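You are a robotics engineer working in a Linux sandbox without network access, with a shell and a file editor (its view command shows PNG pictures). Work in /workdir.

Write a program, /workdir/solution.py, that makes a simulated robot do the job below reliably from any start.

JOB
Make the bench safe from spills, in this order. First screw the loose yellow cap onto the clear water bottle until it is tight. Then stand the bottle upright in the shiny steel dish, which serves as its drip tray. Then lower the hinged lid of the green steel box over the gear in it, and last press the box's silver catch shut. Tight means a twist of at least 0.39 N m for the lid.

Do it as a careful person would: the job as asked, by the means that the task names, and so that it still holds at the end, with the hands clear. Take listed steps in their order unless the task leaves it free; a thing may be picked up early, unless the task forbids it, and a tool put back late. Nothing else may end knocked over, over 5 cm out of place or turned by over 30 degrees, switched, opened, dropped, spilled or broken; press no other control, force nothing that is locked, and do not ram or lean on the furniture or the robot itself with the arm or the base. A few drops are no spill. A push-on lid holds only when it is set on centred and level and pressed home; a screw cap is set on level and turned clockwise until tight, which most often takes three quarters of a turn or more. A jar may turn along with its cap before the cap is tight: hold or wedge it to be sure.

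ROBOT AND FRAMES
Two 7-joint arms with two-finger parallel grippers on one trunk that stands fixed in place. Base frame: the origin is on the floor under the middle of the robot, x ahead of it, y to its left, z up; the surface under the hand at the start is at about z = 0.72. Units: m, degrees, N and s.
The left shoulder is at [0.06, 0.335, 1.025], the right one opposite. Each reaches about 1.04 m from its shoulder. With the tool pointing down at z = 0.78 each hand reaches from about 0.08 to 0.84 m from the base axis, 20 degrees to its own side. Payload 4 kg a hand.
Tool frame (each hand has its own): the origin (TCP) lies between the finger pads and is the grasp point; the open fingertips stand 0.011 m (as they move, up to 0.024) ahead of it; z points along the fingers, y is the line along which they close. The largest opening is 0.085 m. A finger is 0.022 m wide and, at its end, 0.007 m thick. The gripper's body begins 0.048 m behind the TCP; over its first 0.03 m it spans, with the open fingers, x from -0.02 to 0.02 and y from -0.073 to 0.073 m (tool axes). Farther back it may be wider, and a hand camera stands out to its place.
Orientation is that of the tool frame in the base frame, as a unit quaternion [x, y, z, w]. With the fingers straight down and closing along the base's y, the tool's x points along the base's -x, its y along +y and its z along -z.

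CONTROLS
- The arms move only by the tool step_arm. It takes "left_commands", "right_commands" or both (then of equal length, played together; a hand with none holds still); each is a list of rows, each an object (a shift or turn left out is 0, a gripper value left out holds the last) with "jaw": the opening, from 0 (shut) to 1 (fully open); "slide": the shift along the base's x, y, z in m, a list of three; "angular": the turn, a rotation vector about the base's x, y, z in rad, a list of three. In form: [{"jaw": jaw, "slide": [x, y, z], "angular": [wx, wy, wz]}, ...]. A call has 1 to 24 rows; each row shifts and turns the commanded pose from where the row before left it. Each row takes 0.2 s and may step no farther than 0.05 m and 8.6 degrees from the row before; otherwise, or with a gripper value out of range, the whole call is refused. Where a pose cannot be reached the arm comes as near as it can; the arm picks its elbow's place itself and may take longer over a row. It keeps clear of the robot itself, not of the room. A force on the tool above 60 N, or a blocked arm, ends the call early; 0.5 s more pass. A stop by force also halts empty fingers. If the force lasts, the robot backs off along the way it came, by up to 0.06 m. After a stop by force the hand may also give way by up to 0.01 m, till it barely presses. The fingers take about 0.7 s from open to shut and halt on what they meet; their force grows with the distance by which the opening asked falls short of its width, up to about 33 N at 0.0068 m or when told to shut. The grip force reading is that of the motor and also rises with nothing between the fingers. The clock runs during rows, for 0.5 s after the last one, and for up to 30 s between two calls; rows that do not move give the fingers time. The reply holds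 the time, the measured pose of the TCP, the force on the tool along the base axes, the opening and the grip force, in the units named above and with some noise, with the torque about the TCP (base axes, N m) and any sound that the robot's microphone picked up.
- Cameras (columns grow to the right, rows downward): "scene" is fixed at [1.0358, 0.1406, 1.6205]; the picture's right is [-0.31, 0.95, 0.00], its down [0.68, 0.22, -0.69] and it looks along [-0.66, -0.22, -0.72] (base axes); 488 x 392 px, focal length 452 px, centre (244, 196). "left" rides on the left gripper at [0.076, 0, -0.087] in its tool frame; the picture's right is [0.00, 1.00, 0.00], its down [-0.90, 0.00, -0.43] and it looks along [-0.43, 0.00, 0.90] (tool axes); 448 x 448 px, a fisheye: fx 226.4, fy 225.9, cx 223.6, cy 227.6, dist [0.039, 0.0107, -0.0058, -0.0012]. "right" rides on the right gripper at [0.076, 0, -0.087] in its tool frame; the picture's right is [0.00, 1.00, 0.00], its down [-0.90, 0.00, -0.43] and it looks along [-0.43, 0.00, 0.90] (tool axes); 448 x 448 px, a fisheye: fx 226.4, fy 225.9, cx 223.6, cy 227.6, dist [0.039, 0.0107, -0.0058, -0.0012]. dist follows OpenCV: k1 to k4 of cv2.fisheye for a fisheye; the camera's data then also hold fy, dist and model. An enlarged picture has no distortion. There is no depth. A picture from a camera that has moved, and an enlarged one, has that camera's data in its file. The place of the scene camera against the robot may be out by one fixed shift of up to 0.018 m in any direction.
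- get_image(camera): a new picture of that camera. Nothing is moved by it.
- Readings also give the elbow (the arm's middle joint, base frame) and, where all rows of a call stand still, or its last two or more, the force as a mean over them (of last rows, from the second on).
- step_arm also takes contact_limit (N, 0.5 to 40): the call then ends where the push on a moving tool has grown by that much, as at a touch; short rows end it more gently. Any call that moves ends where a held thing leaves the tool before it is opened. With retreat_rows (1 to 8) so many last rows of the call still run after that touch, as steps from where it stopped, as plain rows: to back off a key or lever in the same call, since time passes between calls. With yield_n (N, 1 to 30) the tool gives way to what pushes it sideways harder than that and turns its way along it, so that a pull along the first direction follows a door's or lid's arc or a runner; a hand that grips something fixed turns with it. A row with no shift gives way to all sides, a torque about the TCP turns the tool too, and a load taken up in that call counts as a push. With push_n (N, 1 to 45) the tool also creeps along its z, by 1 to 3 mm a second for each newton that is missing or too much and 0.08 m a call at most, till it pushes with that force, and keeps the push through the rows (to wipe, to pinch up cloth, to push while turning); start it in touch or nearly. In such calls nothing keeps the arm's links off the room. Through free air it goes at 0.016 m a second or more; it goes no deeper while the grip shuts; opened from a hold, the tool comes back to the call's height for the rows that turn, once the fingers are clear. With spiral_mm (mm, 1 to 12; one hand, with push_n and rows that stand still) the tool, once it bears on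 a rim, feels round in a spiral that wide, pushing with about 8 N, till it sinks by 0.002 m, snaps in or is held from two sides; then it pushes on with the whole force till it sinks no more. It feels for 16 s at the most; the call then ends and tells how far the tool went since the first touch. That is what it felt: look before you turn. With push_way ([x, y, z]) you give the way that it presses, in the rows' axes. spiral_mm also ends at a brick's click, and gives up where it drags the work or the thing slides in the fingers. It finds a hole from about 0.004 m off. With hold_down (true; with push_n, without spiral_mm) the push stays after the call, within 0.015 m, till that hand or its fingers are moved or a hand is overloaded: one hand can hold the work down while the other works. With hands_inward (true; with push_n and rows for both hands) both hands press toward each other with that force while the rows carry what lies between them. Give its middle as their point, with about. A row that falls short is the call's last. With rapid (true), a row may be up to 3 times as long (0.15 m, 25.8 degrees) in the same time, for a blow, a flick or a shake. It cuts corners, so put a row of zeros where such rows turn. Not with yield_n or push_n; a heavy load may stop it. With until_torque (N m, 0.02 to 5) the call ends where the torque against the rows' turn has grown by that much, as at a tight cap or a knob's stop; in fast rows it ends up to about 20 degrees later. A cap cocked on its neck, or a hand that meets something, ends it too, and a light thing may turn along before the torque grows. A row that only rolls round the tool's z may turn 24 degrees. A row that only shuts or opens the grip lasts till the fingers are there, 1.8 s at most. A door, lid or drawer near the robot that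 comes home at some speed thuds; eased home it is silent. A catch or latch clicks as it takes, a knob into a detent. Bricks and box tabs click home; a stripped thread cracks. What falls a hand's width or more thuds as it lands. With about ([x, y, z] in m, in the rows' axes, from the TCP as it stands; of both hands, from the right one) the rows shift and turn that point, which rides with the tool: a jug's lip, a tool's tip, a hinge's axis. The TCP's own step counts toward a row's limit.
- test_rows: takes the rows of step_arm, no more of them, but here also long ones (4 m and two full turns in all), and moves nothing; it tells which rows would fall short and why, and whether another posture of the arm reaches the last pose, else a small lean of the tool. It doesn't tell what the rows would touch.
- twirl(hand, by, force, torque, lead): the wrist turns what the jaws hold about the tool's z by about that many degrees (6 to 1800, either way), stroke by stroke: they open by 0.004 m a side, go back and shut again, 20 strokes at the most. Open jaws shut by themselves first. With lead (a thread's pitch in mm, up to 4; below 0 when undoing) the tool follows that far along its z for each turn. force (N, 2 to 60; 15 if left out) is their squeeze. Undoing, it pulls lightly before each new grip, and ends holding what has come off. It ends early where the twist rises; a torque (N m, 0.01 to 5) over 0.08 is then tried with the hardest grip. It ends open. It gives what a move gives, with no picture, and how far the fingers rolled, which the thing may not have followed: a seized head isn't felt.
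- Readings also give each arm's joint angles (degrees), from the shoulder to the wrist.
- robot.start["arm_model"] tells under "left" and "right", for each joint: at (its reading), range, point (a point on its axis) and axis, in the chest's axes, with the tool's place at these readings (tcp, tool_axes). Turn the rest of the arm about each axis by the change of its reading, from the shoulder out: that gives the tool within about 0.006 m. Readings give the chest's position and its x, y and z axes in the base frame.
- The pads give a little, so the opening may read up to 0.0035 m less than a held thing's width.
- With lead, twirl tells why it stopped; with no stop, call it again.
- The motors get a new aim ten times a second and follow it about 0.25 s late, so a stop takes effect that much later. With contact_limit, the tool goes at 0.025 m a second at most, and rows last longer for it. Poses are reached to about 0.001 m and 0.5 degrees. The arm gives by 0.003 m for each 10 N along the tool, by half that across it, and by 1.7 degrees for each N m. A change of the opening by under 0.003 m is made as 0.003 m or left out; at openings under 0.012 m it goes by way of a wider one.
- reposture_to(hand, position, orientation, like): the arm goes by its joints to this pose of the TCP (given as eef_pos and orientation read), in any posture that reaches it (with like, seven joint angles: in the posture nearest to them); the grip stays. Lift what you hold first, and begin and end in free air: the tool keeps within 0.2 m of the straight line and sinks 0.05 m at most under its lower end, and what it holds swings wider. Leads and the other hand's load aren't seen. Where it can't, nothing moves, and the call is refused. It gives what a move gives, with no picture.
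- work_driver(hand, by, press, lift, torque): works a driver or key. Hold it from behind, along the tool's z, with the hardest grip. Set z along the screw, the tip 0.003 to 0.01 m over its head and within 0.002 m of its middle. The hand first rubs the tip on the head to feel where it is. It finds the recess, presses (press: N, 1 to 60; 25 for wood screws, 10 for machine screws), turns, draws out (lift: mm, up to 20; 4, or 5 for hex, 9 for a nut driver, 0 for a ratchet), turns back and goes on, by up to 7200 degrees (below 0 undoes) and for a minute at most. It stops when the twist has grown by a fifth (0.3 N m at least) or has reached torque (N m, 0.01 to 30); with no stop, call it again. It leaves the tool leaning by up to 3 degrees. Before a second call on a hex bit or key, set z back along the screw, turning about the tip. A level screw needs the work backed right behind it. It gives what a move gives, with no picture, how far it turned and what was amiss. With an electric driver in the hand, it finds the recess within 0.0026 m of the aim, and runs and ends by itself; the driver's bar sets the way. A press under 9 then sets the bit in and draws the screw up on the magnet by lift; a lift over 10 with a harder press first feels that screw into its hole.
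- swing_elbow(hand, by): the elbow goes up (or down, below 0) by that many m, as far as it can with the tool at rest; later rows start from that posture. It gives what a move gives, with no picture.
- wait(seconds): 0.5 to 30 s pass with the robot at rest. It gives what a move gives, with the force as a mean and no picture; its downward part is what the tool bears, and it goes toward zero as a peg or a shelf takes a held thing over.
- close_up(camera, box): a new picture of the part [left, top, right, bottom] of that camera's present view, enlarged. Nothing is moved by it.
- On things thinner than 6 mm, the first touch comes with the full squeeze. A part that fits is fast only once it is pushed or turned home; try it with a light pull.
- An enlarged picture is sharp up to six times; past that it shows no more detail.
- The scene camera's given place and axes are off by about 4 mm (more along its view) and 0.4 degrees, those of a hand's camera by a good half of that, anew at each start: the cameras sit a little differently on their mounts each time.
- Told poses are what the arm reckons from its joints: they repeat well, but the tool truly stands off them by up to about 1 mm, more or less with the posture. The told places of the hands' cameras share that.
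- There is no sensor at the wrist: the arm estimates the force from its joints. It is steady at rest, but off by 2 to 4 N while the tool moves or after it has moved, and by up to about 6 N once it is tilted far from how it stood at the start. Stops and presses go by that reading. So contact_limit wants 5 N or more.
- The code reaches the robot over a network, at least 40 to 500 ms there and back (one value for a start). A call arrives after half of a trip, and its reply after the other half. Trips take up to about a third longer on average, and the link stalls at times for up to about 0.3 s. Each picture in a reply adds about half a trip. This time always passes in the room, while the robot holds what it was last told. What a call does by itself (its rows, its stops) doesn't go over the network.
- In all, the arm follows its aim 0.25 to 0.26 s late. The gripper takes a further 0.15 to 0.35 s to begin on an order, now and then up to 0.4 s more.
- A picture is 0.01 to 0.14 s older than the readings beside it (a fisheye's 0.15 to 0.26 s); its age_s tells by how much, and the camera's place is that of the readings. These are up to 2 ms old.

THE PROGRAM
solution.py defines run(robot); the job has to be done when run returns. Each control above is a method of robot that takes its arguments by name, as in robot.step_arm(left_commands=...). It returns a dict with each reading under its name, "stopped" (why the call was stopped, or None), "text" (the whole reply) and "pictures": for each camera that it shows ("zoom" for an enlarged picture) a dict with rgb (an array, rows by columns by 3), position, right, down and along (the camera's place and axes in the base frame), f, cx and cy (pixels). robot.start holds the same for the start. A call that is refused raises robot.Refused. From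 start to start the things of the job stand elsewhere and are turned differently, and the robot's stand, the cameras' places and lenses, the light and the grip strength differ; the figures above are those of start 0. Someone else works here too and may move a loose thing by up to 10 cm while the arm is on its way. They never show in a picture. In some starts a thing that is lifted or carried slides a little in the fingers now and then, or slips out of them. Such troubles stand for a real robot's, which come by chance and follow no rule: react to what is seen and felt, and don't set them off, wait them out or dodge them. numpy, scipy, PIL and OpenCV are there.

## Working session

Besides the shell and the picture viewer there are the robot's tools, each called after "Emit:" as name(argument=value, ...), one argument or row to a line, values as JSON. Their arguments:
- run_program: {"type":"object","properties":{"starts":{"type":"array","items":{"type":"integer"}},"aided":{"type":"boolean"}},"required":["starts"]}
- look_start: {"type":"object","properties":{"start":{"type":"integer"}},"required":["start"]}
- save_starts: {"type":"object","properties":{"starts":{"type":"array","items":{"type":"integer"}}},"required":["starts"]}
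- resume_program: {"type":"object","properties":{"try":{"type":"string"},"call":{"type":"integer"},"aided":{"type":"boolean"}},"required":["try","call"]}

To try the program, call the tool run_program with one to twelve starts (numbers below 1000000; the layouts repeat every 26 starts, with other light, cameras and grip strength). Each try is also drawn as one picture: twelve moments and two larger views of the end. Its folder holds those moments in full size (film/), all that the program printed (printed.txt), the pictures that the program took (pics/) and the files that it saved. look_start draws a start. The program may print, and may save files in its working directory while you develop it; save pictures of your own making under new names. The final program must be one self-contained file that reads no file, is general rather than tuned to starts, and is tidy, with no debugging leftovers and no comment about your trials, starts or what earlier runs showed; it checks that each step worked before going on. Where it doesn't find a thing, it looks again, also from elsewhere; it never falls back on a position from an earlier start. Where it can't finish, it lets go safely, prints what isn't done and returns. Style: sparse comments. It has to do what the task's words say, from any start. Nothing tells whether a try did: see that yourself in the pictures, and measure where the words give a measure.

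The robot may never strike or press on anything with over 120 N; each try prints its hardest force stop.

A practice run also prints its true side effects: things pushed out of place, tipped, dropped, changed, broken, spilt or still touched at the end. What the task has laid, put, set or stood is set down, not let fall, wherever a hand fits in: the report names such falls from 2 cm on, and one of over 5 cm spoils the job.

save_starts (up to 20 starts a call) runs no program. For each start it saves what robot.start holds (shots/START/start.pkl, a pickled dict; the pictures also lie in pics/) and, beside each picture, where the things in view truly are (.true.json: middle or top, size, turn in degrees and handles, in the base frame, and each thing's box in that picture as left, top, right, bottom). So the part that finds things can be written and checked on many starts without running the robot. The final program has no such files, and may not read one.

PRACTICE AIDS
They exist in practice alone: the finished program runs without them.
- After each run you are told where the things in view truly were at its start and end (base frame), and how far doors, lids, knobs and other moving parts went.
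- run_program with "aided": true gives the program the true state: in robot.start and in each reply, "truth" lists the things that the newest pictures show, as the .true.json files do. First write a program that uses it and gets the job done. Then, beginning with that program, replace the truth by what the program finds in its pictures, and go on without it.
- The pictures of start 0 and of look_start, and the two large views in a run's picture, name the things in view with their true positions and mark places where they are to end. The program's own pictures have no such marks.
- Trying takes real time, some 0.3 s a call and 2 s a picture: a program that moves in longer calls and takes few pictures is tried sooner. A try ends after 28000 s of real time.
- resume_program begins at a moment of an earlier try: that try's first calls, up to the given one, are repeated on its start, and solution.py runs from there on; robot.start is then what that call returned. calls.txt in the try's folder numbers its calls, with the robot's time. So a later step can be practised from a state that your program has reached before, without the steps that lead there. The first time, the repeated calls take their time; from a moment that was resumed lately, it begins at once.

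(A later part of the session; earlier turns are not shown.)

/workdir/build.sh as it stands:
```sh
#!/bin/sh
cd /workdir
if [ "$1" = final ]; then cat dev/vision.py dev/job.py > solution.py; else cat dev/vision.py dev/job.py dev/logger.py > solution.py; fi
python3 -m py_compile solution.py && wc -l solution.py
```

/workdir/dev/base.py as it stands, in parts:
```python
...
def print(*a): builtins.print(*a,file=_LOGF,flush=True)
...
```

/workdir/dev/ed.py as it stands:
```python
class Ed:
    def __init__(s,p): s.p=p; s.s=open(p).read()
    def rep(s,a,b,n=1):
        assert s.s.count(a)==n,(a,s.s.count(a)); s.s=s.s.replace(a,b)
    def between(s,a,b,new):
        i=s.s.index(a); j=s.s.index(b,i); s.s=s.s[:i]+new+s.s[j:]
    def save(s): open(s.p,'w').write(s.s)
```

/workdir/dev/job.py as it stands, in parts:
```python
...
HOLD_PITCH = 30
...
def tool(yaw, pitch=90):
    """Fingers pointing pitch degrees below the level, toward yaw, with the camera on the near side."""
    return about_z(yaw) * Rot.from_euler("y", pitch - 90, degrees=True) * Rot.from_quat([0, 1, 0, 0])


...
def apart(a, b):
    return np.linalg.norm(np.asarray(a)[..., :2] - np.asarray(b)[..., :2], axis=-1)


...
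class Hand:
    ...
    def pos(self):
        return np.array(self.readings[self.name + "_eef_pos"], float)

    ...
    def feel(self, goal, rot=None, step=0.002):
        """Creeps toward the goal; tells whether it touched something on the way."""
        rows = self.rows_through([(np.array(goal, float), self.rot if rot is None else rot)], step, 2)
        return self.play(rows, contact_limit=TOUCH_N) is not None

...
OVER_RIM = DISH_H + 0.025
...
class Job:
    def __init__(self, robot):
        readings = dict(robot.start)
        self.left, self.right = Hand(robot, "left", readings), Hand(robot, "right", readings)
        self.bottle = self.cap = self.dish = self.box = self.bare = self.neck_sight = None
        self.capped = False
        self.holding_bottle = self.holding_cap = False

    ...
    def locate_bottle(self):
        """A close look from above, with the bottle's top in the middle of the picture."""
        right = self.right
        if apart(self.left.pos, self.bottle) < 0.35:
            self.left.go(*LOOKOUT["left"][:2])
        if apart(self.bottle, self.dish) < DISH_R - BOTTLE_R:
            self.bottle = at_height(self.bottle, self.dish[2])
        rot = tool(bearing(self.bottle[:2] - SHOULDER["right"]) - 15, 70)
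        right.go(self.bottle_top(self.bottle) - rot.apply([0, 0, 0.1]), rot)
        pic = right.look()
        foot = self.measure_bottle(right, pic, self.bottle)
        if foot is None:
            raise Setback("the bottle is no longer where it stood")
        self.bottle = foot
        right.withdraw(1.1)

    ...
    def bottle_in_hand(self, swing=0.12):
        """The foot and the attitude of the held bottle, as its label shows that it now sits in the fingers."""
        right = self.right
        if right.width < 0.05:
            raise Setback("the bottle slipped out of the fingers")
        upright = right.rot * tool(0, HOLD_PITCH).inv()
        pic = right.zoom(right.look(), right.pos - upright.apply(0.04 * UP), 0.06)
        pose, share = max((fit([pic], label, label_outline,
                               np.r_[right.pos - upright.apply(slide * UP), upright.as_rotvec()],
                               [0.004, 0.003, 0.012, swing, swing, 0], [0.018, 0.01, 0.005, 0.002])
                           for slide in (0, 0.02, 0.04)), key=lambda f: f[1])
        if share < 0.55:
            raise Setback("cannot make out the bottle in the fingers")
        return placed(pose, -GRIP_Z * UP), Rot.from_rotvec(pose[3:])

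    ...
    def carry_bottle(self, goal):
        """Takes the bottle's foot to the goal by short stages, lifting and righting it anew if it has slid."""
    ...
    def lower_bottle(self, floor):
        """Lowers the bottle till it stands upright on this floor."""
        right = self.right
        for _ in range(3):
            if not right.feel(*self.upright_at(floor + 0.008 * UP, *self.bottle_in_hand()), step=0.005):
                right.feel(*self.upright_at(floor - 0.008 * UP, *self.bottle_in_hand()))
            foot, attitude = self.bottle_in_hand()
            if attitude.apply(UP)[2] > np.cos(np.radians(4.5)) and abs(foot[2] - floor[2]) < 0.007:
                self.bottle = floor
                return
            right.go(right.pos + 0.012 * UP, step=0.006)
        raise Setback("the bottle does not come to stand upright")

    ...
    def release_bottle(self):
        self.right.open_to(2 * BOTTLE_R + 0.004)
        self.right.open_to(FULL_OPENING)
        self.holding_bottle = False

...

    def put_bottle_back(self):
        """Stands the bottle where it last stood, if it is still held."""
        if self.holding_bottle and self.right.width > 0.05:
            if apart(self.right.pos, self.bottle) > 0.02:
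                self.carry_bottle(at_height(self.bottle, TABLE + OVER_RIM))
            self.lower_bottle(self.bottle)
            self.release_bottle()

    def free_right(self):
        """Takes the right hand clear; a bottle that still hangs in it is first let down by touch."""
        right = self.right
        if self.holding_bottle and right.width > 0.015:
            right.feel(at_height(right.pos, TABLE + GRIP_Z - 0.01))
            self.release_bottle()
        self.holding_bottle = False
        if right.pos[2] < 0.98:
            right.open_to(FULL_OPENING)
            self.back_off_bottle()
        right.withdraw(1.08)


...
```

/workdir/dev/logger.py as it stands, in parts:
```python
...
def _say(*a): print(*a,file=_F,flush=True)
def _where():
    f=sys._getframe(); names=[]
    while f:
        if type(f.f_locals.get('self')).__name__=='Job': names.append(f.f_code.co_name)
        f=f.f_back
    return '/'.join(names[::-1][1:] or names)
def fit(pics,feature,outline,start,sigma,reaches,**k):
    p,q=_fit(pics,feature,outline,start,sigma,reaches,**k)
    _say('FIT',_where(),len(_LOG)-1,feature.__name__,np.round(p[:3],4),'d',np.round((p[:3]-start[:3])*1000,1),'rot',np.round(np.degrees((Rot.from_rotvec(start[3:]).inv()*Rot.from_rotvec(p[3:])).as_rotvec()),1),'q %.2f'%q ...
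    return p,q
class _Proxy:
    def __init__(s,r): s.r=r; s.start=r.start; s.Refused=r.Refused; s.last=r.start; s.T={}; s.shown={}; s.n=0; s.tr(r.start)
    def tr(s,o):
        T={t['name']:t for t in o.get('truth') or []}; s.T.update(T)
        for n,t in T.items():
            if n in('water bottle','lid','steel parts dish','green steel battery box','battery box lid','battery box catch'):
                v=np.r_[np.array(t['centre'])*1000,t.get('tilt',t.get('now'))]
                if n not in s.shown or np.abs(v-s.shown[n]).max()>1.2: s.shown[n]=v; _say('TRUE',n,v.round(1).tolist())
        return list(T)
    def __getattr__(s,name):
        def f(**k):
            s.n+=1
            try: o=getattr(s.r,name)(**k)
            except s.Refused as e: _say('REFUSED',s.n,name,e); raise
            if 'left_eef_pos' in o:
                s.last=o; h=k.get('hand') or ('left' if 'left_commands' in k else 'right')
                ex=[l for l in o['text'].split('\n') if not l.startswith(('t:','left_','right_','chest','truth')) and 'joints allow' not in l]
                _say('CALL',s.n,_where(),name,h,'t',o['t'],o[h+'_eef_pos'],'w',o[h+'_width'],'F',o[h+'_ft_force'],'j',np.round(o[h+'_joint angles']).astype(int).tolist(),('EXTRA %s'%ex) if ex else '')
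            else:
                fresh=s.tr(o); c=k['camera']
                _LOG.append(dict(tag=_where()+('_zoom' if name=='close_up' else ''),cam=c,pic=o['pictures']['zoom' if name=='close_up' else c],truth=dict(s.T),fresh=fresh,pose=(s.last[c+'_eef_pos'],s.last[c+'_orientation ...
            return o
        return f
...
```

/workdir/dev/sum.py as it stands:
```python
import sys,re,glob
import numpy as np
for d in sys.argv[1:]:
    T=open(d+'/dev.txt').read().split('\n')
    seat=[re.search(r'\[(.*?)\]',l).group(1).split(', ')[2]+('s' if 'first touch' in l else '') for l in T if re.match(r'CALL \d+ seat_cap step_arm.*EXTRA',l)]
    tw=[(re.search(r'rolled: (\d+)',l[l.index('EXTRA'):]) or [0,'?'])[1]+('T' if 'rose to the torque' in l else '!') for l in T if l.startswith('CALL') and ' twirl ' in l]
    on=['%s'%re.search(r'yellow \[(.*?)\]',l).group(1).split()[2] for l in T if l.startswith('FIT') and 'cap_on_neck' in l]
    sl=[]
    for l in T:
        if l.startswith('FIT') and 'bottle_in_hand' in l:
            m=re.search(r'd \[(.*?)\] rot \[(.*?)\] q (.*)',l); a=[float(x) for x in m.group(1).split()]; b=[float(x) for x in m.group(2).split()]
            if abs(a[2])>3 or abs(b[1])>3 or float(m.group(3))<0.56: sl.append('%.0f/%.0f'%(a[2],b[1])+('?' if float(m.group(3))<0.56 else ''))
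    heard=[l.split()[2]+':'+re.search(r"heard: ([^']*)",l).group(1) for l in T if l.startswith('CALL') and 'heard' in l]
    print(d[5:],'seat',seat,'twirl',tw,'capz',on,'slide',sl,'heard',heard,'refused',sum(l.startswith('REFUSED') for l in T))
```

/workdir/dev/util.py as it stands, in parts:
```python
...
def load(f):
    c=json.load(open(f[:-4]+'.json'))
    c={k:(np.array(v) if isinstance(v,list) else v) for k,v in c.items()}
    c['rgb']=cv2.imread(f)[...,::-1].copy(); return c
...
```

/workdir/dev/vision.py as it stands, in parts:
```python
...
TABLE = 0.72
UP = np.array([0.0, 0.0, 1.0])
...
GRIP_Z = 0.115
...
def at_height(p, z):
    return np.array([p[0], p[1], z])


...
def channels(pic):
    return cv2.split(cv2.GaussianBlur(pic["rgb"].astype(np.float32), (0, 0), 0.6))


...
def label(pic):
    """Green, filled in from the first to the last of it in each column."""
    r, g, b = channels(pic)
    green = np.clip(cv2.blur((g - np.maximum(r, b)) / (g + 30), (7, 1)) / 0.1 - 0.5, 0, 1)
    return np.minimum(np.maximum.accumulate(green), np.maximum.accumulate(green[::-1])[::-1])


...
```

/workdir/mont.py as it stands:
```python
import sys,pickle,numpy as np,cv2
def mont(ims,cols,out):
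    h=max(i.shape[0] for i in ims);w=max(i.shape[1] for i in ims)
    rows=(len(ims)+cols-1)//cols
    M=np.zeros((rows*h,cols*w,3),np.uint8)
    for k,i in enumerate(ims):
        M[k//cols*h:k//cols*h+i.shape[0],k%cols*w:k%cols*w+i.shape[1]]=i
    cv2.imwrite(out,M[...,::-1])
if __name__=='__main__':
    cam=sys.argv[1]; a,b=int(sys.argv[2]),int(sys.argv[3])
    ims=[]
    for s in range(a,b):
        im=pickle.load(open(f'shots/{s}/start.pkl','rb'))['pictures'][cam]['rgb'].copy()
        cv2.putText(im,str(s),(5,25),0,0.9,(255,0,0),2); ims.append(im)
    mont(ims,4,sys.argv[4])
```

View /tmp/a.png

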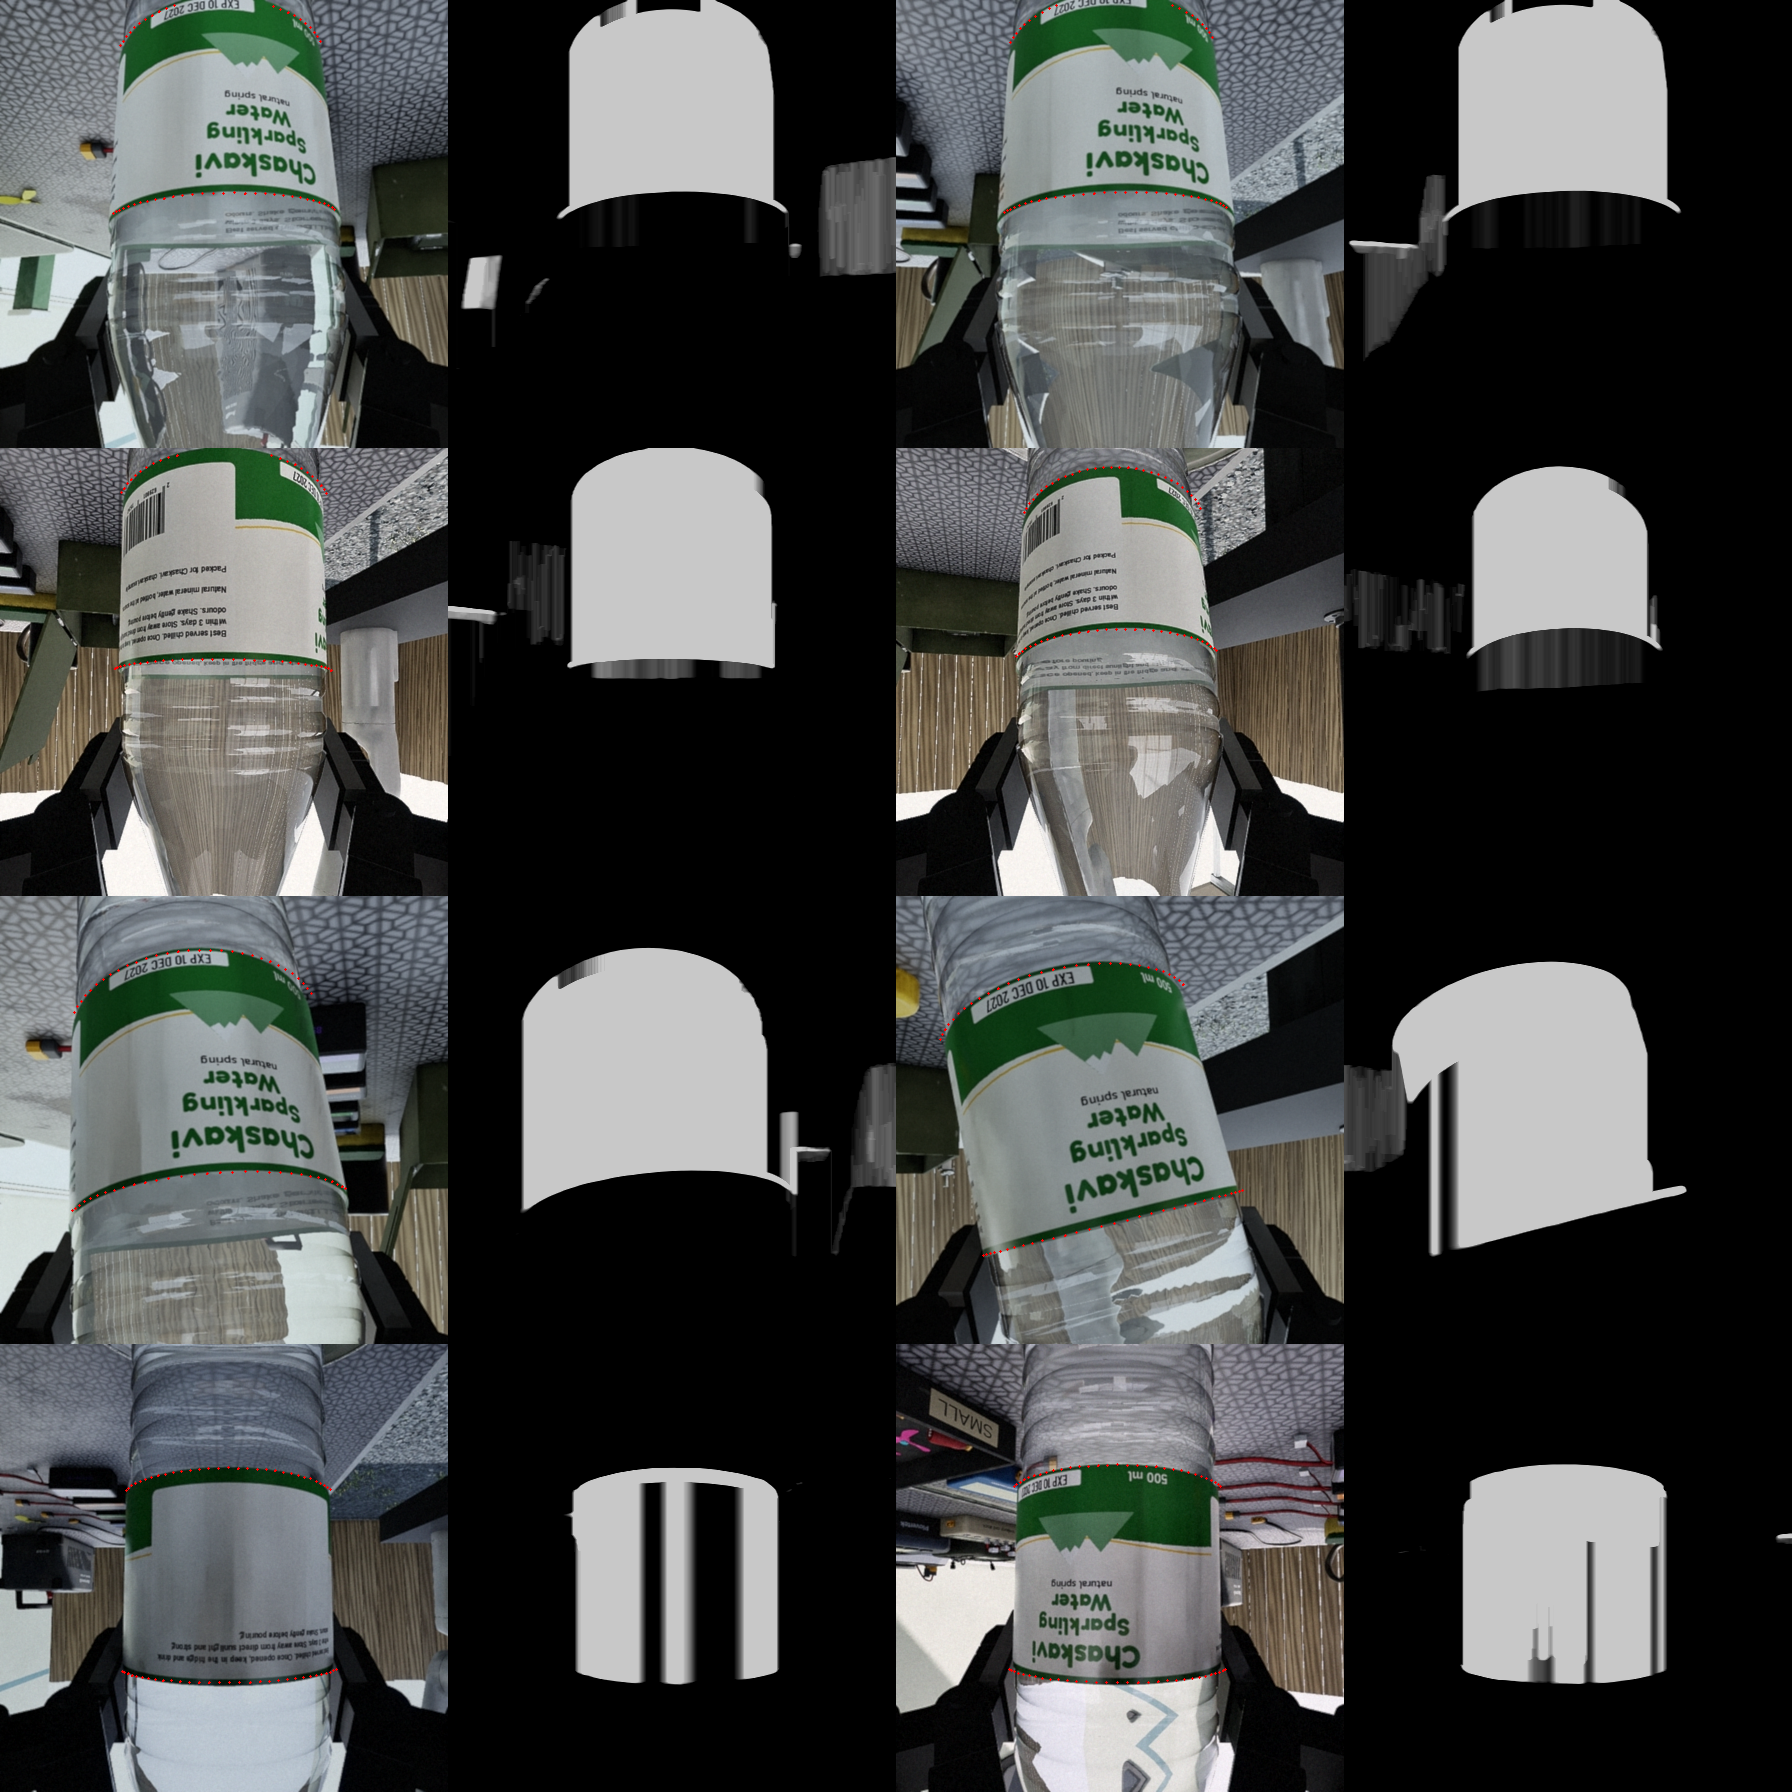

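```bash
cd /workdir/dev && sed -i 's/upright.apply(0.04 \* UP), 0.06)/upright.apply(0.045 * UP), 0.06)/' job.py && cat > t13.py <<'EOF'
from tv import *
exec(open('/workdir/dev/job.py').read())
def arr(p): return {k:np.asarray(v) if isinstance(v,list) else v for k,v in p.items()}
class H:
    def look(s): return s.p[0]
    def zoom(s,*a): return s.p[1]
J=Job.__new__(Job); J.right=h=H(); h.width=0.058
_fit=fit; Q=[]
def fit(*a,**k):
    r=_fit(*a,**k); Q.append(r[1]); return r
def mk(w,lo,sc):
    def label(pic):
        r,g,b=channels(pic)
        green=np.clip((cv2.blur((g-np.maximum(r,w*b+(1-w)*r))/(g+30),(7,1))-lo)/sc,0,1)
        return np.minimum(np.maximum.accumulate(green),np.maximum.accumulate(green[::-1])[::-1])
    return label
V=[(1,.05,.1),(.7,.05,.1),(.5,.06,.1),(.7,.03,.1)]
for d in sys.argv[1:]:
    L=pickle.load(open(d+'/log.pkl','rb')); R=[]
    for i,e in enumerate(L):
        if not e['tag'].endswith(('measure_label','bottle_in_hand')): continue
        h.pos=np.array(e['pose'][0]); h.rot=Rot.from_quat(e['pose'][1]); h.p=[arr(e['pic']),arr(L[i+1]['pic'])]
        row=[]
        for v in V:
            label=mk(*v)
            try: J.bottle_in_hand()
            except Setback: pass
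            row.append(max(Q[-3:]))
        R.append(row)
    if R: print(d[8:],len(R),np.round(np.min(R,0),2).tolist(),np.round(np.mean(R,0),2).tolist(),flush=True)
EOF
ls -d ../runs/02[0346]_* | xargs -P 4 -n 8 python3 t13.py | sort
```

```text
020_start15 5 [0.87, 0.87, 0.85, 0.89] [0.89, 0.88, 0.88, 0.9]
020_start16 10 [0.77, 0.84, 0.85, 0.85] [0.81, 0.87, 0.9, 0.89]
020_start17 6 [0.87, 0.89, 0.87, 0.9] [0.9, 0.9, 0.9, 0.92]
020_start18 9 [0.94, 0.94, 0.94, 0.94] [0.95, 0.95, 0.95, 0.96]
020_start19 10 [0.77, 0.81, 0.81, 0.84] [0.83, 0.87, 0.88, 0.89]
020_start20 12 [0.87, 0.89, 0.9, 0.9] [0.89, 0.93, 0.93, 0.94]
023_start21 20 [0.74, 0.76, 0.76, 0.82] [0.82, 0.84, 0.84, 0.87]
023_start24 14 [0.85, 0.87, 0.85, 0.87] [0.89, 0.89, 0.89, 0.9]
023_start25 13 [0.9, 0.9, 0.9, 0.9] [0.93, 0.93, 0.93, 0.94]
023_start26 16 [0.85, 0.85, 0.85, 0.89] [0.91, 0.91, 0.9, 0.92]
023_start34 9 [0.81, 0.87, 0.87, 0.89] [0.86, 0.9, 0.9, 0.91]
024_start16 10 [0.77, 0.82, 0.85, 0.85] [0.79, 0.87, 0.89, 0.9]
024_start21 11 [0.77, 0.81, 0.81, 0.82] [0.82, 0.84, 0.84, 0.86]
024_start22 13 [0.79, 0.84, 0.85, 0.87] [0.83, 0.9, 0.91, 0.92]
024_start23 14 [0.84, 0.89, 0.89, 0.92] [0.91, 0.94, 0.94, 0.94]
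024_start26 19 [0.89, 0.89, 0.87, 0.89] [0.92, 0.92, 0.91, 0.93]
026_start100 13 [0.89, 0.92, 0.92, 0.9] [0.94, 0.95, 0.95, 0.96]
026_start101 13 [0.82, 0.85, 0.84, 0.85] [0.87, 0.88, 0.88, 0.89]
026_start102 20 [0.87, 0.9, 0.92, 0.92] [0.91, 0.93, 0.94, 0.94]
026_start103 30 [0.65, 0.65, 0.63, 0.65] [0.87, 0.88, 0.87, 0.88]
026_start104 12 [0.87, 0.87, 0.85, 0.89] [0.9, 0.9, 0.9, 0.91]
026_start105 13 [0.85, 0.87, 0.85, 0.89] [0.91, 0.92, 0.91, 0.94]
026_start106 11 [0.87, 0.89, 0.85, 0.89] [0.9, 0.91, 0.9, 0.92]
026_start107 10 [0.84, 0.87, 0.87, 0.87] [0.89, 0.9, 0.9, 0.91]
026_start108 9 [0.85, 0.87, 0.87, 0.87] [0.9, 0.92, 0.91, 0.92]
026_start109 9 [0.87, 0.87, 0.87, 0.87] [0.89, 0.89, 0.89, 0.9]
026_start110 12 [0.84, 0.87, 0.9, 0.87] [0.9, 0.93, 0.94, 0.94]
026_start111 10 [0.73, 0.71, 0.71, 0.73] [0.85, 0.85, 0.85, 0.86]
```

```bash
cd /workdir/dev && cat > e13.py <<'EOF'
from ed import Ed
e=Ed('vision.py')
e.rep('''(g - np.maximum(r, b)) / (g + 30), (7, 1)) / 0.1 - 0.5, 0, 1)''','''(g - np.maximum(r, 0.3 * r + 0.7 * b)) / (g + 30), (7, 1)) / 0.1 - 0.3, 0, 1)''')
e.save()
e=Ed('job.py')
e.rep('self.holding_bottle = self.holding_cap = False','self.holding_bottle = self.bottle_lifted = self.holding_cap = False')
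e.rep('''        right = self.right
        for _ in range(20):
''','''        right, self.bottle_lifted = self.right, True
        for _ in range(20):
''')
e.rep('''                self.bottle = floor
                return
''','''                self.bottle, self.bottle_lifted = floor, False
                return
''')
e.between('''    def put_bottle_back(self):''','''        if right.pos[2] < 0.98:''','''    def put_bottle_back(self):
        """Stands a bottle that is being carried where it last stood."""
        if self.bottle_lifted and self.right.width > 0.05:
            if apart(self.right.pos, self.bottle) > 0.02:
                self.carry_bottle(at_height(self.bottle, TABLE + OVER_RIM))
            self.lower_bottle(self.bottle)

    def free_right(self):
        """Takes the right hand clear; a bottle that still hangs in it is first let down by touch."""
        right = self.right
        if self.holding_bottle and right.width > 0.015:
            if self.bottle_lifted:
                right.feel(at_height(right.pos, TABLE + GRIP_Z - 0.01))
            self.release_bottle()
        self.holding_bottle = self.bottle_lifted = False
''')
e.save()
s=open('sum.py').read()
a=s.index("    sl=[]"); b=s.index("    heard=")
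s=s[:a]+'''    sl=[l.split()[1] for l in T if l.startswith('SEAT')]
    sl=[x for i,x in enumerate(sl) if max(abs(float(v)) for v in x.split('/')[:3])>3.4 or float(x.split('/')[3])<0.7]
'''+s[b:]
open('sum.py','w').write(s)
s=open('logger.py').read()
s=s.replace("    _say('FIT',_where()","    global _Q; _Q=(_Q+[q])[-3:]\n    if feature is not label: _say('FIT',_where()").replace("def _where():","_Q=[]\ndef _where():")
s=s.replace("class _Proxy:","""_bih=Job.bottle_in_hand
def _bottle_in_hand(self,**k):
    try: f,a=_bih(self,**k)
    except Setback: _say('SEAT 99/0/0/%.2f'%max(_Q),len(_LOG)-1); raise
    up=self.right.rot*tool(0,HOLD_PITCH).inv(); r=np.degrees((up.inv()*a).as_rotvec())
    _say('SEAT %.0f/%.0f/%.0f/%.2f'%((a.inv().apply(self.right.pos-f)[2]-GRIP_Z)*1000,r[1],r[0],max(_Q)),len(_LOG)-1,np.round(f,4),'tilt %.1f'%np.degrees(np.arccos(a.apply(UP)[2])))
    return f,a
Job.bottle_in_hand=_bottle_in_hand
class _Proxy:""")
open('logger.py','w').write(s)
EOF
python3 e13.py && cd .. && ./build.sh && python3 -m pyflakes solution.py 2>/dev/null | head
```

```text
1226 solution.py
```

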